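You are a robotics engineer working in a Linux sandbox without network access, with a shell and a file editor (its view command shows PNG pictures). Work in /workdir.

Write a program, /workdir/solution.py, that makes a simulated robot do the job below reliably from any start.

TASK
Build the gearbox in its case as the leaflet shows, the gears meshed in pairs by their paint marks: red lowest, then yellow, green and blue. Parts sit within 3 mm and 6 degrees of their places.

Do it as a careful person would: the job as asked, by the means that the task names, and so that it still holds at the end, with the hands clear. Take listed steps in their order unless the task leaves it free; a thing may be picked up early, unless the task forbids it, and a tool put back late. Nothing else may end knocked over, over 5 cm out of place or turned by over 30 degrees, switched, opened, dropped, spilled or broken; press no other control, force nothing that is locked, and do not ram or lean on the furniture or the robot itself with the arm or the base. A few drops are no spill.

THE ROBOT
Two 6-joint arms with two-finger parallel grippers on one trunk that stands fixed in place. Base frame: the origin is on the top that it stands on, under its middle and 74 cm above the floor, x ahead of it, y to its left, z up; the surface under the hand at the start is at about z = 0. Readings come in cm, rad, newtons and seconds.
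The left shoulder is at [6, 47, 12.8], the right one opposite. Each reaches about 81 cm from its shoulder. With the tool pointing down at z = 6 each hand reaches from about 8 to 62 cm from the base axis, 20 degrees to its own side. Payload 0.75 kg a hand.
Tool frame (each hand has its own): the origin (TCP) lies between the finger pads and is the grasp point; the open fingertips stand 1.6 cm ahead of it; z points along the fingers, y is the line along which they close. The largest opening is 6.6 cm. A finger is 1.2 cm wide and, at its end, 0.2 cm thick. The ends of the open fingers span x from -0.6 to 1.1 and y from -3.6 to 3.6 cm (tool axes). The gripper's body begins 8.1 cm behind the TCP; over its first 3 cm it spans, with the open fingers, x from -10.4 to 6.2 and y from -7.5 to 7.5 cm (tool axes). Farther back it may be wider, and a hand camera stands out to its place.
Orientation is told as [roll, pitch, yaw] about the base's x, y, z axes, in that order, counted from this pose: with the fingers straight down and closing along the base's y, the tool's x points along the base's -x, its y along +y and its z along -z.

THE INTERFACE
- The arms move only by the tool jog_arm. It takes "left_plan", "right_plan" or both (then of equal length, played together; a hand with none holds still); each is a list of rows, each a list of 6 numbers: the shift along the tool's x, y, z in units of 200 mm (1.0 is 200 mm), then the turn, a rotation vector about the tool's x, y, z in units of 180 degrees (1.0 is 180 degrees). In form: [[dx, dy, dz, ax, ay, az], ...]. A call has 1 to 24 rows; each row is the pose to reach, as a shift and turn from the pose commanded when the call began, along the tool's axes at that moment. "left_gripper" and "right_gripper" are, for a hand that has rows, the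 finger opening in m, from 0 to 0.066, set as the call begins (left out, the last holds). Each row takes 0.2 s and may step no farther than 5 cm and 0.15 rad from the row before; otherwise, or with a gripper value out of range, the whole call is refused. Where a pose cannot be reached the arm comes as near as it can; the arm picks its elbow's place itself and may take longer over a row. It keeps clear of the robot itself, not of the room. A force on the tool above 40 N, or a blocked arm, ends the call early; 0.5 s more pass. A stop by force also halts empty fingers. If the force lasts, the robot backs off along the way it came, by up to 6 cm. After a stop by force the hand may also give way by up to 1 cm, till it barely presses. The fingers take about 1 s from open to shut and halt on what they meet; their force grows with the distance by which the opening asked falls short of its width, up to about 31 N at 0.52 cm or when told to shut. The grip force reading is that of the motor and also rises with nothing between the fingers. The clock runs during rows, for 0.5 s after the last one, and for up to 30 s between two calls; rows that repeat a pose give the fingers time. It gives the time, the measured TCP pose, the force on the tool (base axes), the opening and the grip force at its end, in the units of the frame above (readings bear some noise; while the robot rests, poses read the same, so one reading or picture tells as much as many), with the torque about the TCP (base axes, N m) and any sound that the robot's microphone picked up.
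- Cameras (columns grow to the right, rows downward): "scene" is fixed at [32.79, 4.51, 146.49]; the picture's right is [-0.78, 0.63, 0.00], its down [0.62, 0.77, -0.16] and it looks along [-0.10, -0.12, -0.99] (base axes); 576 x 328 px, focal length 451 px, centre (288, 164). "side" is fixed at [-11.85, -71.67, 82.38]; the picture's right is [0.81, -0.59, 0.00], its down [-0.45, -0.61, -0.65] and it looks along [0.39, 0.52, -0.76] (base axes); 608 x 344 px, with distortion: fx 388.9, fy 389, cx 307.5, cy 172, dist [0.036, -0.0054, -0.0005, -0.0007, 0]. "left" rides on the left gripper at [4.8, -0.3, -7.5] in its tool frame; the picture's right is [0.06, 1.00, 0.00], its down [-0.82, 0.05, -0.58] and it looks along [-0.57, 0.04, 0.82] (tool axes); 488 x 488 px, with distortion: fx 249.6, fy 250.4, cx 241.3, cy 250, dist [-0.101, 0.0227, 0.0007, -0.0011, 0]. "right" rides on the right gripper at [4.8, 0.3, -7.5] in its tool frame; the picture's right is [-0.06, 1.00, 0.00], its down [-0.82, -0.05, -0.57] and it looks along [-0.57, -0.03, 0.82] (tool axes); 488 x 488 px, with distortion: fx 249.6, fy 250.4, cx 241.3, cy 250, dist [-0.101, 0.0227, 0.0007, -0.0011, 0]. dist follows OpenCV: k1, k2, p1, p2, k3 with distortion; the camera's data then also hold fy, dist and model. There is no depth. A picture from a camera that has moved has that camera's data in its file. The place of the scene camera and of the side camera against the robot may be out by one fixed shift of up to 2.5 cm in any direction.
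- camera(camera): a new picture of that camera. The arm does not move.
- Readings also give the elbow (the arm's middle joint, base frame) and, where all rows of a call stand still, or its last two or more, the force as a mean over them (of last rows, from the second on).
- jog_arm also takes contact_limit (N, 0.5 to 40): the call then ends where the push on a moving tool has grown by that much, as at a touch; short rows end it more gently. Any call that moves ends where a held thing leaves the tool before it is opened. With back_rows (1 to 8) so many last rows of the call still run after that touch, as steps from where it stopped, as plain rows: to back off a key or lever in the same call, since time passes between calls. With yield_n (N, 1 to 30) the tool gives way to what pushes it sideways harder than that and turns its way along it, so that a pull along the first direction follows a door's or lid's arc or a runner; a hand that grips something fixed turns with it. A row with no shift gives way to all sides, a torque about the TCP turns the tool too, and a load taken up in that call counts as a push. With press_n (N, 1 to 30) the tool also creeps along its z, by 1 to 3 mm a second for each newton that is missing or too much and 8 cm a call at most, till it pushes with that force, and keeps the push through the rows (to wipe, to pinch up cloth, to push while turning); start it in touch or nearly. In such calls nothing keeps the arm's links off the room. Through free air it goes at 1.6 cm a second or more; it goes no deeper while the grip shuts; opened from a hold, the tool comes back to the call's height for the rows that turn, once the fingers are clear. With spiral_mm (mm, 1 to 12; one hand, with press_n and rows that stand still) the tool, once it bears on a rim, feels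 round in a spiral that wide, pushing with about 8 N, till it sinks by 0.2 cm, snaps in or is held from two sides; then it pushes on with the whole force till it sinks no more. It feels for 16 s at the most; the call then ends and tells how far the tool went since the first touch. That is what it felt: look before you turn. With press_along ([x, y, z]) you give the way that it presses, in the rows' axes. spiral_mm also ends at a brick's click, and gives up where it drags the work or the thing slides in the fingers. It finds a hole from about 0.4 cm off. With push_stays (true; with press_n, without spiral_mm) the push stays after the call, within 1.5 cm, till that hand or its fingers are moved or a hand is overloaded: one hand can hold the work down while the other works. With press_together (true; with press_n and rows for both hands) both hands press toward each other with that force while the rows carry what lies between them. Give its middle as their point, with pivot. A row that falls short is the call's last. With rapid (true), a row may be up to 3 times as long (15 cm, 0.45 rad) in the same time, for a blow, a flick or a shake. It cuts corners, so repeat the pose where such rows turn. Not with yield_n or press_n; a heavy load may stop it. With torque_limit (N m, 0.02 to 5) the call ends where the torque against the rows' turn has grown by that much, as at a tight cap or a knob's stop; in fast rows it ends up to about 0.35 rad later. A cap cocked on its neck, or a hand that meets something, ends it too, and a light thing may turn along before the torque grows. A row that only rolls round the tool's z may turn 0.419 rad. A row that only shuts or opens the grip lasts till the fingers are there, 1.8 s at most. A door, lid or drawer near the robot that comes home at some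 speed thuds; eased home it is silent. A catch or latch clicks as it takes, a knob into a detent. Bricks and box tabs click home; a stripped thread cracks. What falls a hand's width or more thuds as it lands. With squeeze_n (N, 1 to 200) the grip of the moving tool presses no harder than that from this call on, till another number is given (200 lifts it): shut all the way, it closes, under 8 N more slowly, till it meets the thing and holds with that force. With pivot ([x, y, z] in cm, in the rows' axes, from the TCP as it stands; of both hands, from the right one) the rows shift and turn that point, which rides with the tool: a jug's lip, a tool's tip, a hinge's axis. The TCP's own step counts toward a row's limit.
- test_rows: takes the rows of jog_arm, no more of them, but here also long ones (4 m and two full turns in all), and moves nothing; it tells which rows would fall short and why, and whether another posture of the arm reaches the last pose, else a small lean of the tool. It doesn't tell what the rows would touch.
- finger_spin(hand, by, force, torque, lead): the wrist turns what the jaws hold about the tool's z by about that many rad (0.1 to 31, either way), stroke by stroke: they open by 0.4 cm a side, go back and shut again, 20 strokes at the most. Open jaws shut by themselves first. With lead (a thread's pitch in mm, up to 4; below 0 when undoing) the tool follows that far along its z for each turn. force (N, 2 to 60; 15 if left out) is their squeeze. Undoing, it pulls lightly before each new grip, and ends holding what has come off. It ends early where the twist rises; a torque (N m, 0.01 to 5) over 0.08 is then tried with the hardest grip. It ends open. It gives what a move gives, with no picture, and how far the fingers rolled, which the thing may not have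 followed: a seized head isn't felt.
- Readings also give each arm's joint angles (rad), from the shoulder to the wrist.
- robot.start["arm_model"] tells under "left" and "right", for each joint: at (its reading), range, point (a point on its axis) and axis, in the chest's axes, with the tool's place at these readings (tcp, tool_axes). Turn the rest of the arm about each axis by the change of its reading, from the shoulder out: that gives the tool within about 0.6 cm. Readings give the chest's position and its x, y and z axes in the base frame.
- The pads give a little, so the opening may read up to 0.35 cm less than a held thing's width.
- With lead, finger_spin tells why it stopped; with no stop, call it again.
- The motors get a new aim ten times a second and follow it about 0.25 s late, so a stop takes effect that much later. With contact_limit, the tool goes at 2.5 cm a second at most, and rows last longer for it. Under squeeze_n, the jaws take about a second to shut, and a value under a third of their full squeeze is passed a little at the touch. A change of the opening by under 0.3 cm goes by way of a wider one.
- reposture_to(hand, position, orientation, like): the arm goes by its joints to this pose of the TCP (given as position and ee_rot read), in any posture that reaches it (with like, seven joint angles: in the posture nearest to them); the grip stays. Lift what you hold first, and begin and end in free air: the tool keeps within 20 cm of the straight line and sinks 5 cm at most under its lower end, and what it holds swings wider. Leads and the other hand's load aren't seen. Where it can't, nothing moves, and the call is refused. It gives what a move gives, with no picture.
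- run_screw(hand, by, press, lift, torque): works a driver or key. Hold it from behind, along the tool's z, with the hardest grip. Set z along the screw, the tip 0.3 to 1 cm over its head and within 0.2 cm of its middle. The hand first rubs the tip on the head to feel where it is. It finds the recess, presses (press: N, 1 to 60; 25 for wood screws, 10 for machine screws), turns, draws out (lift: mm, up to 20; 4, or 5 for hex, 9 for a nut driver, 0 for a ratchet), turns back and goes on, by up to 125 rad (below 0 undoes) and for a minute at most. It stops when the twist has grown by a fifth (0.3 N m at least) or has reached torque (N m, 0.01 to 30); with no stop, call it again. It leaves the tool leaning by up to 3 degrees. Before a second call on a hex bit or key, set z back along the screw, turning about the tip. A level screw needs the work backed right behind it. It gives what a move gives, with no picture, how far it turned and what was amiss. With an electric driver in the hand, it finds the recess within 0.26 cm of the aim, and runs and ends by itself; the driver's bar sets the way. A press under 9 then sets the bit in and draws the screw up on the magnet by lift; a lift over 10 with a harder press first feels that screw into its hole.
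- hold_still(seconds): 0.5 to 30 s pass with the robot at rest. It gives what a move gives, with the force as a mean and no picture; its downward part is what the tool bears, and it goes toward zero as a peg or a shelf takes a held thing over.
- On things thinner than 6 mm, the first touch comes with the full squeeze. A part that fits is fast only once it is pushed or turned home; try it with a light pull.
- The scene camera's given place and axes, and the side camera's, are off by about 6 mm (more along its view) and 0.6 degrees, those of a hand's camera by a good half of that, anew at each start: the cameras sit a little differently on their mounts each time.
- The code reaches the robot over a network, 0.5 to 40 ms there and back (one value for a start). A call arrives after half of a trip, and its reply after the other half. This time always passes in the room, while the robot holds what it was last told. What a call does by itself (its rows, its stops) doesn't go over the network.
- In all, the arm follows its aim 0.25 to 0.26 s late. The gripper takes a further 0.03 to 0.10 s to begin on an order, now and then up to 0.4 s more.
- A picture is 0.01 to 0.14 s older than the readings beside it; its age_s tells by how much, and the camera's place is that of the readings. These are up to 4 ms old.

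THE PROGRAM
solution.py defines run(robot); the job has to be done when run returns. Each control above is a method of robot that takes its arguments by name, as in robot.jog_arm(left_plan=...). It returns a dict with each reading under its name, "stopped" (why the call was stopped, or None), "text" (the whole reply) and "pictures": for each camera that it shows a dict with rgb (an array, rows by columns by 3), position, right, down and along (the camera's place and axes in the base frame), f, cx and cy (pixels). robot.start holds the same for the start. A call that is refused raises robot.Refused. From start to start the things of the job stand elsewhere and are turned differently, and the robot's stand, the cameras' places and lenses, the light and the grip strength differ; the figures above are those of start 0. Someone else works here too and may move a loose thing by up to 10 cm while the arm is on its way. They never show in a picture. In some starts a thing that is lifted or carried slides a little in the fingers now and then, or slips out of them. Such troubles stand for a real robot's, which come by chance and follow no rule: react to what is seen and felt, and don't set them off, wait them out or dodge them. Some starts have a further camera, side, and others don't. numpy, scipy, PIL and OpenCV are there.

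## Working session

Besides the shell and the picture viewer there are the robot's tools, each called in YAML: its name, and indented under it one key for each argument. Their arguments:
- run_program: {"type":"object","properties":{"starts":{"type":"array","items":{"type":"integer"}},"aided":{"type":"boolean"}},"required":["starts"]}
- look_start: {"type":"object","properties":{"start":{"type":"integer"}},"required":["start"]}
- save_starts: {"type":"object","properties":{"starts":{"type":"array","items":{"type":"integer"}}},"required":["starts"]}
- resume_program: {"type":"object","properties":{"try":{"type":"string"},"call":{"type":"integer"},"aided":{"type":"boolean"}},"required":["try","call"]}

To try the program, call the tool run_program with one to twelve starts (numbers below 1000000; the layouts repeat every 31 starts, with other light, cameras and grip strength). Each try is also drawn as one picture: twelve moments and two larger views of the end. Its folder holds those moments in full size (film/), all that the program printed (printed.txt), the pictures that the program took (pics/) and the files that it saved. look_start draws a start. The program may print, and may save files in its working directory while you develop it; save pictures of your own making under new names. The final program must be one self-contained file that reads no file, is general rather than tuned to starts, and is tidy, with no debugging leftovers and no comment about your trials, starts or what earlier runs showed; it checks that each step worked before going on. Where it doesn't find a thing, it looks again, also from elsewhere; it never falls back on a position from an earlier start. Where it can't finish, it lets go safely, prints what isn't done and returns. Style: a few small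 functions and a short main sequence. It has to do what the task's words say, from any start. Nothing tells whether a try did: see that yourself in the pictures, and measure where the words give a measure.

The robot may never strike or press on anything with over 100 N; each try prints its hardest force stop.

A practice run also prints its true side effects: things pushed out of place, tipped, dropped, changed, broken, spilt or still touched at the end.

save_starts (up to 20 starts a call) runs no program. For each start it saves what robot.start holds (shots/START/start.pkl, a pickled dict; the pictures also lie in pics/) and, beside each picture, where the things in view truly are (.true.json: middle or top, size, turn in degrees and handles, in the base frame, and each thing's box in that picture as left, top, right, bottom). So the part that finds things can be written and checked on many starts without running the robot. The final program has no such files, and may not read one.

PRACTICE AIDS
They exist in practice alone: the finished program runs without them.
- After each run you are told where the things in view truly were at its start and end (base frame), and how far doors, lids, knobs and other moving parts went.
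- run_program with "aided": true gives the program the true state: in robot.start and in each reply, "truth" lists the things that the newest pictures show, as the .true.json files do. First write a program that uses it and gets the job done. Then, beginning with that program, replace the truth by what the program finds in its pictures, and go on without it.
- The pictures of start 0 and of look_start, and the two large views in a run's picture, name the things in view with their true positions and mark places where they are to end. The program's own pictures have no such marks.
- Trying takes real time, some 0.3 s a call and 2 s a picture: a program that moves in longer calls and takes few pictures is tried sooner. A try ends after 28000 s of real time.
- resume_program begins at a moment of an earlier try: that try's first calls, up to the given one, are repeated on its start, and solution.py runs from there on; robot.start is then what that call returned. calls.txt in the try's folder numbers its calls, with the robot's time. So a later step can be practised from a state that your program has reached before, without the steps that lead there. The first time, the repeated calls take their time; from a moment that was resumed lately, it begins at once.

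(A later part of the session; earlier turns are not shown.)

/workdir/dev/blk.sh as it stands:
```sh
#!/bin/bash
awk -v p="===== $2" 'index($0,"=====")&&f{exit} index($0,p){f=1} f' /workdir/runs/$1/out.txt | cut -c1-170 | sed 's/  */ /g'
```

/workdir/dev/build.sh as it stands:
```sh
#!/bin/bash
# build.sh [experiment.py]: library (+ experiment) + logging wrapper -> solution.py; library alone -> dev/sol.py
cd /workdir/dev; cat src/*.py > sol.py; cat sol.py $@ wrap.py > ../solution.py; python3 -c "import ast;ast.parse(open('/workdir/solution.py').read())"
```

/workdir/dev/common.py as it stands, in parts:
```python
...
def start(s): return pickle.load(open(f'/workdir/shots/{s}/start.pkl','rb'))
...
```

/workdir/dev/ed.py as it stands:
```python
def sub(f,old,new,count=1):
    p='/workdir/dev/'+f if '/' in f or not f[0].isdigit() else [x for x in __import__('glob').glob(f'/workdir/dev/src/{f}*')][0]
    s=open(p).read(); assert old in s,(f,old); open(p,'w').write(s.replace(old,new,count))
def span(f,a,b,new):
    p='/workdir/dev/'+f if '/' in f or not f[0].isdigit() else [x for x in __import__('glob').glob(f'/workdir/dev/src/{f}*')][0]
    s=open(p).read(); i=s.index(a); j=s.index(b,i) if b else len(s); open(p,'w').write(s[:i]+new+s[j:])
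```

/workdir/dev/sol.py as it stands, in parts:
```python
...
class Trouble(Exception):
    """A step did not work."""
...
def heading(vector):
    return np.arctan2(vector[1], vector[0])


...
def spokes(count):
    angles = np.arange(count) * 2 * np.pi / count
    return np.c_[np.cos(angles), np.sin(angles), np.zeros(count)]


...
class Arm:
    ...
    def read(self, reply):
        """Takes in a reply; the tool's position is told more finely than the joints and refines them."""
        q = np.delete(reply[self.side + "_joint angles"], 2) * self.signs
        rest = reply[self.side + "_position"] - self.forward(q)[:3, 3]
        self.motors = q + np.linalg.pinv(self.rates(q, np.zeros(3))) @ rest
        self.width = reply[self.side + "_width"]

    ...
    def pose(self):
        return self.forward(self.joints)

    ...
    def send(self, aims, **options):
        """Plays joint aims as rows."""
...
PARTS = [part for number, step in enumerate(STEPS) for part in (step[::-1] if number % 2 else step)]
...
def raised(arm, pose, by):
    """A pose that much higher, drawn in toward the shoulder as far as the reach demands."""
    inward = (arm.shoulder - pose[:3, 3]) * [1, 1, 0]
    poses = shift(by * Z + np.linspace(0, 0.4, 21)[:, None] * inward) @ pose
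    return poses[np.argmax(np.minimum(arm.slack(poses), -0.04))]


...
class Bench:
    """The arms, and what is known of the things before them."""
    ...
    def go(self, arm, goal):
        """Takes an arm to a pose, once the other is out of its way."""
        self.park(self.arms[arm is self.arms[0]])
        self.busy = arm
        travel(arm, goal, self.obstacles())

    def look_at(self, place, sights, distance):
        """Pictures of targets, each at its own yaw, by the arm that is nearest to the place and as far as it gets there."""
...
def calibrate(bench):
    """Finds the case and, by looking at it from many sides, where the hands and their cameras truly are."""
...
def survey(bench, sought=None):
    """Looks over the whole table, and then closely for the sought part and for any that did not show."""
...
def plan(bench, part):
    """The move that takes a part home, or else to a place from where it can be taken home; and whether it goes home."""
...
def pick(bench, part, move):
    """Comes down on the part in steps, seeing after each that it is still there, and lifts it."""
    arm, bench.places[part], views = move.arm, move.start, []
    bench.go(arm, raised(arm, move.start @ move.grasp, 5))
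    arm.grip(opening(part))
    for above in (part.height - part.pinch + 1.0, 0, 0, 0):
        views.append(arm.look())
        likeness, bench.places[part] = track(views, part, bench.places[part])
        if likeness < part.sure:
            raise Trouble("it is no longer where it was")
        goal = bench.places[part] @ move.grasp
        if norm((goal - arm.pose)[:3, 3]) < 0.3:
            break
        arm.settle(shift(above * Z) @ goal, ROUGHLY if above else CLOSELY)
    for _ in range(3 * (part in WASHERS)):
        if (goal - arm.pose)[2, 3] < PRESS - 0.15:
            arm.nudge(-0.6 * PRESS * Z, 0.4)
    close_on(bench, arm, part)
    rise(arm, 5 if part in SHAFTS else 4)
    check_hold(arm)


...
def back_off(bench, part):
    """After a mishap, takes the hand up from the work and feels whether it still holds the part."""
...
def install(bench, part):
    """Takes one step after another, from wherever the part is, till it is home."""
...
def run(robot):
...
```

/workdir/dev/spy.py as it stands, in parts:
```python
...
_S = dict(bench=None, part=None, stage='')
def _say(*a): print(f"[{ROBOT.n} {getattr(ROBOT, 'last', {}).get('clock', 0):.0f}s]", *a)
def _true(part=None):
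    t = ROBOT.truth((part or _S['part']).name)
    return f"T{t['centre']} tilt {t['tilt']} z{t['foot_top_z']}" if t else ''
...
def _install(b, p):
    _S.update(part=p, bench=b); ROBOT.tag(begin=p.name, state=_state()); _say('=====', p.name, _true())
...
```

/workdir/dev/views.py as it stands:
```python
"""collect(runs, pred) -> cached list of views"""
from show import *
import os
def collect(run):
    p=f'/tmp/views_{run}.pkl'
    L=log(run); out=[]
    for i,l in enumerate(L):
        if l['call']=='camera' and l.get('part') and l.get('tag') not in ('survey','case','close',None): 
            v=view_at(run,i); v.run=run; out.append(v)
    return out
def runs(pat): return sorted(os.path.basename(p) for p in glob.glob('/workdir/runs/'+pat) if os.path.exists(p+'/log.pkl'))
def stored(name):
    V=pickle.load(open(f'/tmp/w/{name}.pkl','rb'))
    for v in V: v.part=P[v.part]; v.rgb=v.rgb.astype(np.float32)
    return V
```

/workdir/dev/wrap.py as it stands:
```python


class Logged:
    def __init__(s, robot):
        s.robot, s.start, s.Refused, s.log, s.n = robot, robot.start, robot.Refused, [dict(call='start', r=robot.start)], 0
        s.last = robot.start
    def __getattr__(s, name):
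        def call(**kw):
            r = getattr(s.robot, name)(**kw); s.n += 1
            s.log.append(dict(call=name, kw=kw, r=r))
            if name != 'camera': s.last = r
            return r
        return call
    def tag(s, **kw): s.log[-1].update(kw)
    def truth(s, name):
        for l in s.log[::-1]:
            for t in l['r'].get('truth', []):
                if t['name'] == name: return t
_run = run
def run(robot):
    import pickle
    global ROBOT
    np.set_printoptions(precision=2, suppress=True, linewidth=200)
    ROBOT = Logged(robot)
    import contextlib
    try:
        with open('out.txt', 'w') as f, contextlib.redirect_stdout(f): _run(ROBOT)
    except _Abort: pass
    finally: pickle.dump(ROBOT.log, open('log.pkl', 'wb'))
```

```bash
cd /workdir/dev; python3 - <<'E'
from ed import *
sub('80','''        if likeness < part.sure:
            raise Trouble("it is no longer where it was")
''','''        if likeness < part.sure:
            part.lean_costs[move.lean] += len(views) > 1  # something may hide it from this side
            raise Trouble("it is no longer to be seen where it was")
''')
E
./build.sh spy.py; for r in 037_start203; do ./blk.sh $r "output shaft" | grep -v "see " | cut -c1-170 | head -12; done;  ./blk.sh 037_start202 "input shaft" | grep -v "see " | cut -c1-170 | head -12; ./blk.sh 037_start225 "green marked input gear" | grep -v "see " | cut -c1-170 | head -22;  ./blk.sh 037_start225 "large shaft washer" | grep -v "see " | cut -c1-170 | head -32; ./blk.sh 037_start226 "input shaft" | cut -c1-190 | tail -12
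```

```text
[176 287s] ===== output shaft T[36.9, -6.4, 6.4] tilt 0 z[0.4, 12.4]
[176 287s] plan right lean -0.3 roll -0.1 cost 0.1 home
[181 294s] settle 1 [ 0.03 -0.06 0.08] T[36.9, -6.4, 6.4] tilt 0 z[0.4, 12.4]
[185 300s] settle 2 [ 0.03 -0.01 0.01] T[36.9, -6.4, 6.4] tilt 0 z[0.4, 12.4]
[187 301s] closed 1.62 T[37.0, -6.4, 6.4] tilt 0 z[0.4, 12.4]
The output shaft: it is not in the fingers as it should be.
[212 332s] find os at [37.01 -6.55 0. ] 7 0.74 [36.46 -7.1 0.4 ] [0. 0. 1.] T[36.7, -6.8, 6.4] tilt 0 z[0.4, 12.4]
[212 332s] plan right lean -0.3 roll -0.1 cost 0.1 home
[219 346s] settle 2 [0.11 0.06 0.34] T[36.7, -6.8, 6.4] tilt 0 z[0.4, 12.4]
[224 353s] settle 3 [-0.07 -0.03 -0.08] T[36.7, -6.8, 6.4] tilt 0 z[0.4, 12.4]
[226 354s] closed 1.62 T[36.8, -6.8, 6.4] tilt 0 z[0.4, 12.4]
[237 371s] settle 4 [ 0.04 -0.03 -0.09] T[26.9, 2.9, 12.2] tilt 0 z[6.2, 18.2]
[224 354s] ===== input shaft T[51.3, 12.3, 7.0] tilt 0 z[0.4, 13.6]
[224 354s] plan left lean -0.5 roll 0.2 cost 0.4 home
[230 365s] settle 1 [-0.09 0.06 -0.05] T[51.3, 12.3, 7.0] tilt 0 z[0.4, 13.6]
[235 373s] settle 3 [-0.02 0.07 -0.07] T[51.3, 12.3, 7.0] tilt 0 z[0.4, 13.6]
[237 374s] closed 1.39 T[51.4, 12.3, 7.0] tilt 1 z[0.4, 13.6]
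The input shaft: it is not in the fingers as it should be.
[262 405s] find is at [51.32 12.09 0. ] 7 0.71 [51.17 12.11 0.4 ] [0. 0. 1.] T[50.9, 12.5, 7.0] tilt 0 z[0.4, 13.6]
[262 405s] plan left lean -0.5 roll 0.2 cost 0.4 home
[270 421s] settle 3 [-0.02 0.02 0.13] T[50.9, 12.5, 7.0] tilt 0 z[0.4, 13.6]
[273 424s] settle 1 [0.04 0.01 0.05] T[50.9, 12.5, 7.0] tilt 0 z[0.4, 13.6]
[275 426s] closed 1.39 T[50.9, 12.6, 7.0] tilt 0 z[0.4, 13.6]
[284 437s] settle 2 [ 0.05 -0.03 -0.12] T[42.0, 2.1, 12.6] tilt 1 z[6.0, 19.3]
[403 667s] ===== green marked input gear T[35.1, 31.1, 0.9] tilt 0 z[0.0, 1.7]
[403 667s] plan left lean -0.4 roll 0.7 cost 1.4 home
[409 677s] settle 2 [ 0.15 -0. 0.17] T[35.1, 31.1, 0.9] tilt 0 z[0.0, 1.7]
[413 682s] settle 2 [-0.1 -0.02 0.04] T[35.1, 31.1, 0.9] tilt 0 z[0.0, 1.7]
[415 684s] closed 4.64 T[35.1, 31.1, 0.9] tilt 0 z[0.0, 1.8]
The green marked input gear: it is not in the fingers as it should be.
[439 714s] find gig at [34.73 30.84 0. ] 7 0.81 [31.56 30.98 -0.16] [0. 0. 1.] T[31.5, 31.3, 0.9] tilt 0 z[0.0, 1.7]
[439 714s] plan left lean -0.5 roll 1.0 cost 1.5 home
[446 735s] settle 2 [ 0.09 -0.09 0.11] T[31.5, 31.3, 0.9] tilt 0 z[0.0, 1.7]
[449 738s] settle 1 [-0.07 0.05 0.1 ] T[31.5, 31.3, 0.9] tilt 0 z[0.0, 1.7]
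[451 740s] closed 4.66 T[31.4, 31.4, 0.9] tilt 0 z[0.0, 1.7]
The green marked input gear: the left arm was stopped (stopped in row 7 (left hand): the held thing left the tool; the commanded pose is now the measured one).
[477 772s] find gig at [38.65 24.24 0. ] 7 0.79 [36.34 27.28 -0.2 ] [0. 0. 1.] T[36.4, 27.7, 0.9] tilt 0 z[0.0, 1.7]
[477 772s] plan left lean -0.4 roll 0.7 cost 1.4 home
[483 788s] settle 1 [-0.06 0.07 0.31] T[36.4, 27.7, 0.9] tilt 0 z[0.0, 1.7]
[487 794s] settle 2 [0.03 0.04 0.04] T[36.4, 27.7, 0.9] tilt 0 z[0.0, 1.7]
[489 795s] closed 4.66 T[36.3, 27.8, 0.9] tilt 0 z[0.0, 1.7]
[499 813s] settle 5 [ 0.07 -0.01 -0.12] T[42.0, 2.3, 16.9] tilt 0 z[16.1, 17.8]
[513 842s] sink [ 6.93 6.64 6.06 6.04 5.65 4.74 3.7 2.8 1.81 0.98 0.15 -0.06 -0.05] T[42.1, 2.2, 9.5] tilt 1 z[8.6, 10.3]
[516 846s] DONE gig T[42.1, 2.2, 9.5] tilt 0 z[8.6, 10.3]
[657 1082s] ===== large shaft washer T[30.3, -31.9, 1.5] tilt 0 z[1.4, 1.6]
[657 1082s] plan right lean 0.3 roll 2.4 cost 2.5 home
[664 1095s] settle 2 [0.07 0.07 0.06] T[30.3, -31.9, 1.5] tilt 0 z[1.4, 1.6]
[670 1104s] settle 4 [-0.09 0.06 -0.05] T[30.3, -31.9, 1.5] tilt 0 z[1.4, 1.6]
[674 1110s] closed 2.77 T[30.3, -31.8, 1.5] tilt 0 z[1.4, 1.6]
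[681 1122s] settle 2 [ 0.08 -0.01 -0. ] T[42.0, -2.1, 15.0] tilt 0 z[14.9, 15.1]
[694 1148s] sink [2.17 2.09 2.23 1.9 1.65 1.62 1.36 1.24 1.2 1.18 1.16 1.07] T[42.0, -1.8, 13.3] tilt 58 z[12.0, 14.6]
The large shaft washer: it does not go home.
[697 1150s] closed 2.77 T[41.9, -1.9, 15.2] tilt 58 z[13.9, 16.5]
[701 1159s] settle 1 [ 0.02 -0.08 0.12] T[40.7, -21.5, 1.5] tilt 53 z[0.2, 2.7]
[709 1175s] sink [2.01 1.99 1.85 1.69 1.41 1.39 1.4 ] T[40.9, -21.2, 0.7] tilt 21 z[0.0, 1.3]
[711 1177s] plan right lean 0.4 roll 2.3 cost 2.1 home
[716 1184s] settle 1 [-0.02 0.12 0.01] T[40.9, -21.3, 0.1] tilt 0 z[0.0, 0.2]
[719 1186s] settle 1 [ 0.07 0.05 -0.03] T[40.9, -21.3, 0.1] tilt 0 z[0.0, 0.2]
[724 1194s] closed 2.73 T[41.0, -21.1, 0.2] tilt 2 z[0.0, 0.4]
[730 1203s] settle 1 [-0.08 0.01 -0.2 ] T[41.9, -2.1, 14.8] tilt 1 z[14.7, 14.9]
[740 1223s] sink [ 2.38 1.88 1.44 1.83 1.66 1.13 0.96 0.02 -0.03] T[42.1, -2.0, 12.1] tilt 1 z[12.0, 12.3]
[743 1225s] DONE lsw T[42.1, -2.0, 12.1] tilt 0 z[12.0, 12.2]
 see hover 0.87 [0. 0.04 0.01] 
 see fit 0.78 [ 0. -0. 0.01] 
 see plumb 0.69 [ 0. -0.01 -0.05] [-0. 0.04 0. ]
[231 374s] settle 3 [ 0.05 0.03 -0.12] T[32.2, -3.0, 12.9] tilt 3 z[6.2, 19.5]
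[239 389s] sink [4.09 3.77 3.44 3.41 3.3 3.31 3.29] T[31.9, -3.1, 11.8] tilt 3 z[5.2, 18.4]
 see fit 0.77 [-0. 0.01 0.02] 
 see fit 0.78 [ 0. -0.02 0.01] 
 see plumb 0.68 [ 0. -0.04 0.03] [-0.01 -0.03 -0. ]
[248 397s] settle 2 [-0.02 0.01 0.07] T[32.1, -2.7, 13.0] tilt 0 z[6.4, 19.6]
[258 417s] sink [ 4.11 3.94 3.75 3.15 2.8 2.02 1.07 0.07 -0.03] T[32.0, -2.8, 8.4] tilt 0 z[1.8, 15.0]
 see fit 0.78 [-0.04 -0.05 0. ] 
[261 420s] DONE is T[32.0, -2.8, 8.4] tilt 0 z[1.8, 15.0]
```

```bash
cd /workdir/dev; cat > x47.py <<'E'
"""slip events: when, and how the part came to rest"""
from views import *
from multiprocessing import Pool
def one(run):
    txt=open(f'/workdir/runs/{run}/out.txt').read()
    if 'left the tool' not in txt and 'not in the fingers' not in txt: return []
    L=log(run); T={}; out=[]; part=None; t0=None
    for i,l in enumerate(L):
        T.update({t['name']:t for t in l['r'].get('truth',[])})
        if l['call']=='jog_arm':
            s='left' if 'left_plan' in l['kw'] else 'right'; r=l['r']; g=l['kw'].get(s+'_gripper')
            if g==0 and r[s+'_width']>1 and t0 is None: t0=(r['clock'],i,s,T[part]['centre'])
            elif g: t0=None
            elif t0 and s==t0[2] and (r[s+'_width']<0.5 or r['stopped']):
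                U=dict(T)
                for x in L[i:i+22]: U.update({t['name']:t for t in x['r'].get('truth',[])})
                out.append('%s %s call %d +%d dt %.1f %s | from %s hand %s to %s tilt %s'%(run[:3]+'/'+run[9:],''.join(w[0] for w in part.split()),i,i-t0[1],r['clock']-t0[0],(r['stopped'] or '')[11:18],t0[3],r[s+'_position'],U[part]['centre'],U[part]['tilt'])); t0=None
        if 'begin' in l: part=l['begin']
    return out
for o in Pool(2).imap(one,runs('03[03-7]_*')+runs('027_*')):
    for x in o: print(x,flush=True)
E
OMP_NUM_THREADS=1 timeout 570 python3 x47.py
```

```text
030/56 rmig call 277 +3 dt 4.2 row 10  | from [40.0, 16.2, 0.9] hand [41.81, 11.55, 14.63] to [47.4, 17.2, 0.9] tilt 0
030/56 gmig call 468 +7 dt 11.7 row 8 ( | from [40.4, 24.3, 0.9] hand [41.94, 2.08, 17.93] to [50.3, 0.7, 4.6] tilt 131
030/56 gmig call 672 +1 dt 1.3 row 4 ( | from [50.3, 0.7, 4.6] hand [22.83, -3.49, 3.58] to [50.3, 0.7, 4.6] tilt 131
030/58 lbb call 146 +3 dt 4.6 row 11  | from [25.5, -44.4, 0.6] hand [33.62, -27.95, 11.02] to [29.9, -33.6, 0.6] tilt 0
030/60 lbb call 159 +14 dt 27.7 row 8 ( | from [49.1, -38.3, 0.6] hand [37.16, -12.27, 6.95] to [38.5, -12.0, 5.3] tilt 0
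033/51 bp call 935 +1 dt 1.5  | from [57.0, -40.7, 0.5] hand [53.64, -43.0, 4.8] to [56.4, -40.6, 0.5] tilt 0
033/60 lbb call 234 +13 dt 22.3 row 1 ( | from [19.8, -13.9, 0.6] hand [37.34, -12.32, 7.17] to [37.0, -12.0, 5.0] tilt 12
033/80 ymig call 363 +3 dt 4.0 row 9 ( | from [26.0, 9.3, 0.9] hand [29.07, 5.27, 11.41] to [26.2, 14.1, 0.9] tilt 180
033/80 gmog call 473 +3 dt 3.7 row 8 ( | from [23.2, -12.5, 0.9] hand [26.1, -9.47, 11.48] to [20.0, -10.6, 0.9] tilt 0
034/127 gmig call 413 +2 dt 2.5 row 1 ( | from [29.3, 34.7, 0.9] hand [28.9, 34.99, 5.8] to [28.5, 32.0, 0.9] tilt 0
034/131 lbb call 175 +3 dt 3.9 row 8 ( | from [56.2, -28.2, 0.6] hand [55.86, -28.14, 17.29] to [55.9, -27.9, 0.6] tilt 0
034/131 ymig call 487 +1 dt 1.6  | from [32.1, 27.6, 0.9] hand [31.69, 27.89, 5.6] to [31.6, 27.6, 0.9] tilt 0
035/160 rmig call 273 +3 dt 4.2 row 9 ( | from [44.8, 16.3, 0.9] hand [42.68, 13.18, 15.26] to [46.1, 15.5, 0.9] tilt 180
035/163 lbb call 149 +3 dt 3.7 row 8 ( | from [48.5, -47.4, 0.6] hand [53.04, -37.29, 10.08] to [49.8, -44.3, 0.6] tilt 180
035/163 ymog call 395 +1 dt 2.4 row 5 ( | from [46.5, -25.2, 0.9] hand [46.45, -25.38, 5.75] to [46.1, -25.5, 0.9] tilt 0
035/174 ymog call 343 +3 dt 4.7 row 12  | from [55.2, -31.7, 0.9] hand [51.96, -24.99, 14.86] to [52.8, -29.6, 0.9] tilt 180
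035/182 rmig call 250 +3 dt 2.7 row 1 ( | from [30.5, 0.1, 0.9] hand [29.92, 0.72, 4.47] to [28.7, 1.0, 0.9] tilt 0
035/182 rmog call 480 +3 dt 4.7 row 12  | from [10.6, -30.7, 0.9] hand [17.88, -22.17, 9.87] to [11.9, -24.8, 0.9] tilt 0
036/190 bp call 693 +3 dt 5.3 row 9 ( | from [43.3, -44.5, 0.5] hand [45.34, -34.2, 10.62] to [43.1, -40.7, 0.5] tilt 0
036/202 rmig call 297 +3 dt 5.6 row 16  | from [31.6, 13.0, 0.9] hand [39.17, 5.61, 18.72] to [15.9, 3.3, 0.9] tilt 0
036/203 sbb call 183 +4 dt 7.8 row 1 ( | from [17.0, 56.0, 0.6] hand [40.6, 33.8, 18.38] to [38.7, 27.5, 0.6] tilt 0
036/203 sbb call 220 +3 dt 6.6 row 21  | from [38.7, 27.6, 0.6] hand [32.55, 12.52, 14.42] to [29.1, 11.3, 4.4] tilt 90
037/202 is call 238 +1 dt 1.7  | from [51.4, 12.3, 7.0] hand [51.15, 12.93, 15.91] to [50.9, 12.5, 7.0] tilt 0
037/203 os call 188 +1 dt 1.7  | from [37.0, -6.4, 6.4] hand [36.89, -6.77, 15.72] to [36.7, -6.8, 6.4] tilt 0
037/218 sbb call 112 +2 dt 2.4 row 1 ( | from [30.7, 28.1, 0.6] hand [30.29, 27.7, 5.99] to [31.5, 28.8, 0.6] tilt 0
037/218 ymog call 377 +3 dt 3.8 row 8 ( | from [39.7, -26.2, 0.9] hand [41.74, -20.71, 10.64] to [42.6, -24.0, 0.9] tilt 0
037/225 gmig call 417 +2 dt 2.6 row 1 ( | from [35.1, 31.1, 0.9] hand [34.84, 31.21, 5.63] to [31.5, 31.3, 0.9] tilt 0
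037/225 gmig call 454 +3 dt 3.7 row 7 ( | from [31.4, 31.4, 0.9] hand [39.04, 24.18, 9.55] to [36.4, 27.7, 0.9] tilt 0
027/34 sbb call 114 +2 dt 2.5 row 1 ( | from [25.3, 11.9, 0.6] hand [25.21, 12.8, 5.43] to [24.9, 12.5, 0.6] tilt 0
027/34 ymog call 445 +3 dt 4.0 row 9 ( | from [33.6, -22.9, 0.9] hand [38.22, -12.56, 9.46] to [34.6, -15.5, 0.9] tilt 0
027/34 ymog call 482 +3 dt 2.7 row 1 ( | from [34.7, -15.5, 0.9] hand [34.73, -16.28, 5.26] to [34.3, -17.1, 0.9] tilt 0
027/44 bp call 656 +3 dt 4.5 row 9 ( | from [48.9, -41.0, 0.5] hand [48.36, -31.81, 10.71] to [47.2, -39.6, 0.5] tilt 0
027/51 rmig call 269 +3 dt 4.4 row 10  | from [34.9, 15.1, 0.9] hand [38.34, 9.5, 16.02] to [43.0, 23.8, 0.9] tilt 180
```

```bash
cd /workdir/dev; rm -rf ../runs/00[1-4]_* ../runs/01[4-9]_*/pics ../runs/02*_*/pics ../runs/03[0-6]_*/pics; df -h /workdir | tail -1; cat > x_drop.py <<'E'


def run(robot):
    bench = Bench(robot); calibrate(bench); survey(bench)
    rng = np.random.default_rng(int(abs(robot.start['left_position'][0]) * 1000))
    for part in PARTS[:2]: install(bench, part)
    for part in PARTS[2:4]:
        _S['part'] = part
        try:
            move, _ = plan(bench, part); pick(bench, part, move); arm = move.arm
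            k, follow = rng.integers(1, 9), arm.follow
            def dropping(path):
                follow(path[:k]); arm.send(path[k - 1:k + 5] - arm.offsets + arm.sag, **{arm.side + '_gripper': 0.025})
            arm.follow = dropping
            try: bench.go(arm, raised(arm, move.goal @ move.grasp, 6.5))
            finally: del arm.follow; arm.part = None
        except Trouble as t: print(t)
        back_off(bench, part)
        _install(bench, part)
        _S['stage'] = 'close'
        place = bench.busy.pose[:3, 3] * [1, 1, 0]
        bench.look_at(place, [(place - 6 * spoke, heading(spoke)) for spoke in spokes(7)], 25)
        _say('dropped', place, _true(part))
E
./build.sh spy.py x_drop.py
```

```text
/dev/vda        252G   27G   55G  33% /
```

run_program:
  starts: [3,8,13,17,20,27]
  aided: true

```text
start 3: the program ran to its end; ended at 376 s after 248 calls; force stops 0; side effects: none; picture: runs/038_start3/film.png
truly, at the start (base frame, cm): small ball bearing middle [25.3, 11.9, 0.6], turned 147.0 degrees; input shaft middle [52.2, 21.1, 7.0], turned -79.0 degrees; red marked input gear middle [39.6, 27.4, 0.9], turned -135.0 degrees; yellow marked input gear middle [15.9, 14.4, 0.9], turned -110.0 degrees; green marked input gear middle [29.2, 34.6, 0.9], turned 1.0 degrees; blue marked input gear middle [22.0, 36.1, 0.9], turned -75.0 degrees; small shaft washer middle [38.1, 36.4, 1.5], turned -104.0 degrees; large ball bearing middle [45.1, -18.2, 0.6], turned 18.0 degrees; output shaft middle [54.7, -10.2, 6.4], turned -87.0 degrees; red marked output gear middle [17.2, -25.0, 0.9], turned 51.0 degrees; yellow marked output gear middle [33.6, -22.9, 0.9], turned -59.0 degrees; green marked output gear middle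 [22.5, -2.6, 0.9], turned -140.0 degrees; blue marked output gear middle [37.3, -10.8, 0.9], turned -22.0 degrees; large shaft washer middle [42.1, -25.8, 1.5], turned -90.0 degrees; selector drum middle [65.5, 49.6, 5.1], turned -77.0 degrees; bearing plate middle [68.8, -22.9, 0.5], turned 111.0 degrees
truly, at the end (base frame, cm): small ball bearing middle [42.0, 12.2, 4.7], turned 156.0 degrees; input shaft middle [43.9, 24.6, 2.4], turned -137.0 degrees; red marked input gear middle [39.7, 27.9, 0.9], turned -133.0 degrees; yellow marked input gear middle [15.9, 14.4, 0.9], turned -110.0 degrees; green marked input gear middle [29.2, 34.6, 0.9], turned 1.0 degrees; blue marked input gear middle [22.0, 36.1, 0.9], turned -75.0 degrees; small shaft washer middle [38.1, 36.4, 1.5], turned -104.0 degrees; large ball bearing middle [42.0, 7.8, 4.7], turned 25.0 degrees; output shaft middle [51.9, -2.0, 2.3], turned 169.0 degrees; red marked output gear middle [17.2, -25.0, 0.9], turned 51.0 degrees; yellow marked output gear middle [33.6, -22.9, 0.9], turned -59.0 degrees; green marked output gear middle [22.5, -2.6, 0.9], turned -140.0 degrees; blue marked output gear middle [37.3, -10.8, 0.9], turned -22.0 degrees; large shaft washer middle [42.1, -25.8, 1.5], turned -90.0 degrees; selector drum middle [65.5, 49.6, 5.1], turned -77.0 degrees; bearing plate middle [68.8, -22.9, 0.5], turned 111.0 degrees

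start 8: the program ran to its end; ended at 524 s after 331 calls; force stops 0; side effects: none; picture: runs/038_start8/film.png
truly, at the start (base frame, cm): small ball bearing middle [21.4, 43.8, 0.6], turned 94.0 degrees; input shaft middle [50.9, 11.5, 7.0], turned -87.0 degrees; red marked input gear middle [39.2, 20.3, 0.9], turned -34.0 degrees; yellow marked input gear middle [34.2, 10.2, 0.9], turned 62.0 degrees; green marked input gear middle [35.1, 31.1, 0.9], turned 86.0 degrees; blue marked input gear middle [24.6, 30.0, 0.9], turned 147.0 degrees; small shaft washer middle [45.7, 40.3, 1.5], turned -90.0 degrees; large ball bearing middle [48.5, -47.3, 0.6], turned -146.0 degrees; output shaft middle [51.7, -12.8, 6.4], turned -109.0 degrees; red marked output gear middle [22.1, -34.6, 0.9], turned 88.0 degrees; yellow marked output gear middle [46.5, -25.2, 0.9], turned -55.0 degrees; green marked output gear middle [14.4, -11.2, 0.9], turned -32.0 degrees; blue marked output gear middle [37.9, -15.9, 0.9], turned 87.0 degrees; large shaft washer middle [30.3, -31.9, 1.5], turned -78.0 degrees; selector drum middle [16.5, 7.8, 5.1], turned -124.0 degrees; bearing plate middle [58.7, -26.3, 0.5], turned 22.0 degrees
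truly, at the end (base frame, cm): small ball bearing middle [42.0, 2.2, 4.7], turned -166.0 degrees; input shaft middle [37.9, 32.1, 0.7], turned 129.0 degrees; red marked input gear middle [39.2, 20.6, 0.9], turned -31.0 degrees; yellow marked input gear middle [34.2, 10.2, 0.9], turned 62.0 degrees; green marked input gear middle [34.0, 33.1, 0.9], turned 81.0 degrees; blue marked input gear middle [24.6, 30.0, 0.9], turned 147.0 degrees; small shaft washer middle [45.7, 40.3, 1.5], turned -90.0 degrees; large ball bearing middle [42.0, -2.2, 4.7], turned -77.0 degrees; output shaft middle [53.2, -8.1, 3.1], turned 44.0 degrees; red marked output gear middle [22.1, -34.6, 0.9], turned 88.0 degrees; yellow marked output gear middle [46.5, -25.2, 0.9], turned -55.0 degrees; green marked output gear middle [14.4, -11.2, 0.9], turned -32.0 degrees; blue marked output gear middle [37.9, -15.9, 0.9], turned 87.0 degrees; large shaft washer middle [30.3, -31.9, 1.5], turned -78.0 degrees; selector drum middle [16.5, 7.8, 5.1], turned -124.0 degrees; bearing plate middle [58.7, -26.3, 0.5], turned 22.0 degrees

start 13: the program ran to its end; ended at 378 s after 250 calls; force stops 0; side effects: none; picture: runs/038_start13/film.png
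truly, at the start (base frame, cm): small ball bearing middle [39.2, 38.5, 0.6], turned -174.0 degrees; input shaft middle [42.5, 21.5, 7.0], turned -90.0 degrees; red marked input gear middle [34.6, 15.3, 0.9], turned 141.0 degrees; yellow marked input gear middle [28.1, 14.8, 0.9], turned -11.0 degrees; green marked input gear middle [33.5, 30.6, 0.9], turned 40.0 degrees; blue marked input gear middle [14.8, 17.9, 0.9], turned -48.0 degrees; small shaft washer middle [22.9, 42.5, 1.5], turned -67.0 degrees; large ball bearing middle [33.0, -46.8, 0.6], turned -39.0 degrees; output shaft middle [42.1, -15.0, 6.4], turned -76.0 degrees; red marked output gear middle [9.0, -21.1, 0.9], turned -35.0 degrees; yellow marked output gear middle [25.8, -29.7, 0.9], turned -152.0 degrees; green marked output gear middle [22.1, -16.8, 0.9], turned 24.0 degrees; blue marked output gear middle [21.2, -4.5, 0.9], turned 71.0 degrees; large shaft washer middle [25.9, -38.1, 1.5], turned -89.0 degrees; selector drum middle [43.1, 13.5, 5.1], turned -25.0 degrees; bearing plate middle [48.8, -41.0, 0.5], turned 14.0 degrees
truly, at the end (base frame, cm): small ball bearing middle [32.0, 2.2, 4.7], turned 157.0 degrees; input shaft middle [41.8, 17.2, 0.7], turned 71.0 degrees; red marked input gear middle [34.2, 16.0, 0.9], turned 136.0 degrees; yellow marked input gear middle [28.1, 14.8, 0.9], turned -11.0 degrees; green marked input gear middle [33.5, 30.6, 0.9], turned 40.0 degrees; blue marked input gear middle [14.8, 17.9, 0.9], turned -48.0 degrees; small shaft washer middle [22.9, 42.5, 1.5], turned -67.0 degrees; large ball bearing middle [32.0, -2.2, 4.7], turned 32.0 degrees; output shaft middle [41.8, -15.0, 6.4], turned -79.0 degrees; red marked output gear middle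 [9.0, -21.1, 0.9], turned -35.0 degrees; yellow marked output gear middle [25.8, -29.7, 0.9], turned -152.0 degrees; green marked output gear middle [22.1, -16.8, 0.9], turned 24.0 degrees; blue marked output gear middle [21.2, -4.5, 0.9], turned 71.0 degrees; large shaft washer middle [25.9, -38.1, 1.5], turned -89.0 degrees; selector drum middle [38.3, 14.1, 2.4], turned 96.0 degrees; bearing plate middle [48.8, -41.0, 0.5], turned 14.0 degrees

start 17: the program ran to its end; ended at 390 s after 257 calls; force stops 0; side effects: none; picture: runs/038_start17/film.png
truly, at the start (base frame, cm): small ball bearing middle [18.6, 54.9, 0.6], turned -176.0 degrees; input shaft middle [38.1, 21.3, 7.0], turned -92.0 degrees; red marked input gear middle [27.3, 21.2, 0.9], turned -12.0 degrees; yellow marked input gear middle [10.1, 17.1, 0.9], turned -170.0 degrees; green marked input gear middle [19.9, 35.7, 0.9], turned -101.0 degrees; blue marked input gear middle [3.2, 31.6, 0.9], turned -7.0 degrees; small shaft washer middle [27.4, 43.4, 1.5], turned -96.0 degrees; large ball bearing middle [42.0, -39.6, 0.6], turned 85.0 degrees; output shaft middle [36.9, -6.4, 6.4], turned -85.0 degrees; red marked output gear middle [14.2, -18.9, 0.9], turned 49.0 degrees; yellow marked output gear middle [27.6, -25.2, 0.9], turned -106.0 degrees; green marked output gear middle [10.3, 7.1, 0.9], turned 33.0 degrees; blue marked output gear middle [22.7, -13.5, 0.9], turned 70.0 degrees; large shaft washer middle [32.0, -33.4, 1.5], turned -115.0 degrees; selector drum middle [29.7, 27.7, 5.1], turned -55.0 degrees; bearing plate middle [44.0, -27.6, 0.5], turned -79.0 degrees
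truly, at the end (base frame, cm): small ball bearing middle [27.0, 7.2, 4.7], turned 66.0 degrees; input shaft middle [35.1, 16.6, 6.6], turned -105.0 degrees; red marked input gear middle [27.3, 21.2, 0.9], turned -12.0 degrees; yellow marked input gear middle [10.1, 17.1, 0.9], turned -170.0 degrees; green marked input gear middle [19.9, 35.7, 0.9], turned -101.0 degrees; blue marked input gear middle [3.2, 31.6, 0.9], turned -7.0 degrees; small shaft washer middle [27.4, 43.4, 1.5], turned -96.0 degrees; large ball bearing middle [27.0, 2.8, 4.7], turned 145.0 degrees; output shaft middle [34.7, -4.8, 9.0], turned -85.0 degrees; red marked output gear middle [14.2, -18.9, 0.9], turned 49.0 degrees; yellow marked output gear middle [27.6, -25.2, 0.9], turned -106.0 degrees; green marked output gear middle [10.3, 7.1, 0.9], turned 33.0 degrees; blue marked output gear middle [22.7, -13.5, 0.9], turned 70.0 degrees; large shaft washer middle [32.0, -33.4, 1.5], turned -115.0 degrees; selector drum middle [29.7, 27.7, 5.1], turned -55.0 degrees; bearing plate middle [44.0, -27.6, 0.5], turned -79.0 degrees

start 20: the program ran to its end; ended at 387 s after 255 calls; force stops 0; side effects: none; picture: runs/038_start20/film.png
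truly, at the start (base frame, cm): small ball bearing middle [69.9, 27.9, 0.6], turned 67.0 degrees; input shaft middle [50.9, 15.3, 7.0], turned -91.0 degrees; red marked input gear middle [34.9, 15.1, 0.9], turned -82.0 degrees; yellow marked input gear middle [23.2, 12.6, 0.9], turned -55.0 degrees; green marked input gear middle [42.5, 30.2, 0.9], turned -108.0 degrees; blue marked input gear middle [32.1, 25.9, 0.9], turned 90.0 degrees; small shaft washer middle [42.2, 43.1, 1.5], turned -110.0 degrees; large ball bearing middle [50.5, -22.5, 0.6], turned -99.0 degrees; output shaft middle [50.2, -14.3, 6.4], turned -112.0 degrees; red marked output gear middle [16.1, -20.7, 0.9], turned -120.0 degrees; yellow marked output gear middle [48.6, -30.6, 0.9], turned 79.0 degrees; green marked output gear middle [31.6, -12.2, 0.9], turned -31.0 degrees; blue marked output gear middle [36.8, -21.4, 0.9], turned 12.0 degrees; large shaft washer middle [33.1, -36.7, 1.5], turned -85.0 degrees; selector drum middle [59.5, 26.0, 5.1], turned 7.0 degrees; bearing plate middle [57.1, -40.7, 0.5], turned -92.0 degrees
truly, at the end (base frame, cm): small ball bearing middle [42.0, 2.2, 4.7], turned -3.0 degrees; input shaft middle [55.7, 15.5, 3.0], turned 114.0 degrees; red marked input gear middle [34.9, 15.1, 0.9], turned -82.0 degrees; yellow marked input gear middle [23.2, 12.6, 0.9], turned -55.0 degrees; green marked input gear middle [42.5, 30.2, 0.9], turned -108.0 degrees; blue marked input gear middle [32.1, 25.9, 0.9], turned 90.0 degrees; small shaft washer middle [42.2, 43.1, 1.5], turned -110.0 degrees; large ball bearing middle [42.0, -2.2, 4.7], turned -79.0 degrees; output shaft middle [50.4, -14.4, 6.4], turned -103.0 degrees; red marked output gear middle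 [16.1, -20.7, 0.9], turned -120.0 degrees; yellow marked output gear middle [48.6, -30.6, 0.9], turned 79.0 degrees; green marked output gear middle [31.6, -12.2, 0.9], turned -31.0 degrees; blue marked output gear middle [36.8, -21.4, 0.9], turned 12.0 degrees; large shaft washer middle [33.1, -36.7, 1.5], turned -85.0 degrees; selector drum middle [59.5, 26.0, 5.1], turned 7.0 degrees; bearing plate middle [57.1, -40.7, 0.5], turned -92.0 degrees

start 27: the program ran to its end; ended at 354 s after 238 calls; force stops 0; side effects: none; picture: runs/038_start27/film.png
truly, at the start (base frame, cm): small ball bearing middle [15.5, -4.5, 0.6], turned 97.0 degrees; input shaft middle [41.9, 7.7, 7.0], turned -101.0 degrees; red marked input gear middle [30.5, 0.1, 0.9], turned 19.0 degrees; yellow marked input gear middle [26.2, 7.2, 0.9], turned -64.0 degrees; green marked input gear middle [32.9, 14.8, 0.9], turned -106.0 degrees; blue marked input gear middle [24.1, 16.5, 0.9], turned 121.0 degrees; small shaft washer middle [25.8, 26.5, 1.5], turned -81.0 degrees; large ball bearing middle [25.5, -44.4, 0.6], turned 144.0 degrees; output shaft middle [44.2, -27.5, 6.4], turned -95.0 degrees; red marked output gear middle [10.7, -30.7, 0.9], turned -150.0 degrees; yellow marked output gear middle [34.6, -39.2, 0.9], turned -104.0 degrees; green marked output gear middle [20.6, -19.2, 0.9], turned -145.0 degrees; blue marked output gear middle [46.3, -16.8, 0.9], turned -95.0 degrees; large shaft washer middle [38.3, -56.3, 1.5], turned -75.0 degrees; selector drum middle [39.9, -5.2, 5.1], turned 126.0 degrees; bearing plate middle [57.5, -48.2, 0.5], turned -44.0 degrees
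truly, at the end (base frame, cm): small ball bearing middle [32.0, -12.8, 4.7], turned 78.0 degrees; input shaft middle [36.5, 3.5, 0.8], turned -128.0 degrees; red marked input gear middle [30.5, 0.1, 0.9], turned 19.0 degrees; yellow marked input gear middle [26.2, 7.2, 0.9], turned -64.0 degrees; green marked input gear middle [32.9, 14.8, 0.9], turned -106.0 degrees; blue marked input gear middle [24.1, 16.5, 0.9], turned 121.0 degrees; small shaft washer middle [25.8, 26.5, 1.5], turned -81.0 degrees; large ball bearing middle [32.0, -17.2, 4.7], turned -176.0 degrees; output shaft middle [44.1, -27.6, 6.4], turned -109.0 degrees; red marked output gear middle [10.7, -30.7, 0.9], turned -150.0 degrees; yellow marked output gear middle [34.6, -39.2, 0.9], turned -104.0 degrees; green marked output gear middle [20.6, -19.2, 0.9], turned -145.0 degrees; blue marked output gear middle [46.3, -16.8, 0.9], turned -95.0 degrees; large shaft washer middle [38.3, -56.3, 1.5], turned -75.0 degrees; selector drum middle [46.4, -7.4, 1.9], turned 59.0 degrees; bearing plate middle [57.5, -48.2, 0.5], turned -44.0 degrees
```

```bash
cd /workdir/dev; ls; cat build.sh; wc -l src/*.py; ls /workdir/runs | tail -30
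```

```text
att.py
blk.sh
build.sh
cache.py
cal_005.pkl
calls.py
cases.pkl
chk1.py
chk2.py
chk3.py
common.py
cover.py
d1.py
d2.py
det.py
dith.py
dry.py
ed.py
errfit.py
evalfind.py
fake.py
feas.py
jf2.py
jf3.py
jfit.py
kin.py
lay.py
lib0.py
lib1.py
meas.py
mont.py
offcal.py
offl.py
resume.py
sfm.py
sfm_005.pkl
show.py
slide.py
sol.py
spy.py
src
states.pkl
states.py
store.py
surveys.py
t.py
t2.py
tagged.py
tr.py
views.py
wrap.py
x1.py
x10.py
x11.py
x12.py
x13.py
x14.py
x15.py
x16.py
x17.py
x18.py
x19.py
x2.py
x20.py
x21.py
x22.py
x23.py
x24.py
x25.py
x26.py
x27.py
x28.py
x29.py
x3.py
x30.py
x31.py
x32.py
x33.py
x34.py
x35.py
x36.py
x37.py
x38.py
x39.py
x4.py
x40.py
x41.py
x42.py
x43.py
x44.py
x45.py
x46.py
x47.py
x5.py
x6.py
x7.py
x8.py
x9.py
x_base.py
x_cal.py
x_dither.py
x_drop.py
x_fit.py
x_lost.py
x_sink.py
x_survey.py
#!/bin/bash
# build.sh [experiment.py]: library (+ experiment) + logging wrapper -> solution.py; library alone -> dev/sol.py
cd /workdir/dev; cat src/*.py > sol.py; cat sol.py $@ wrap.py > ../solution.py; python3 -c "import ast;ast.parse(open('/workdir/solution.py').read())"
  118 src/10_geometry.py
  142 src/20_arm.py
  135 src/30_view.py
   78 src/40_case.py
  146 src/45_faces.py
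  199 src/50_parts.py
  139 src/60_plan.py
  212 src/70_bench.py
  267 src/80_work.py
 1436 total
036_start190
036_start197
036_start201
036_start202
036_start203
036_start204
036_start205
036_start207
036_start208
036_start210
036_start212
036_start215
037_start202
037_start203
037_start217
037_start218
037_start219
037_start220
037_start222
037_start223
037_start224
037_start225
037_start226
037_start227
038_start13
038_start17
038_start20
038_start27
038_start3
038_start8
```

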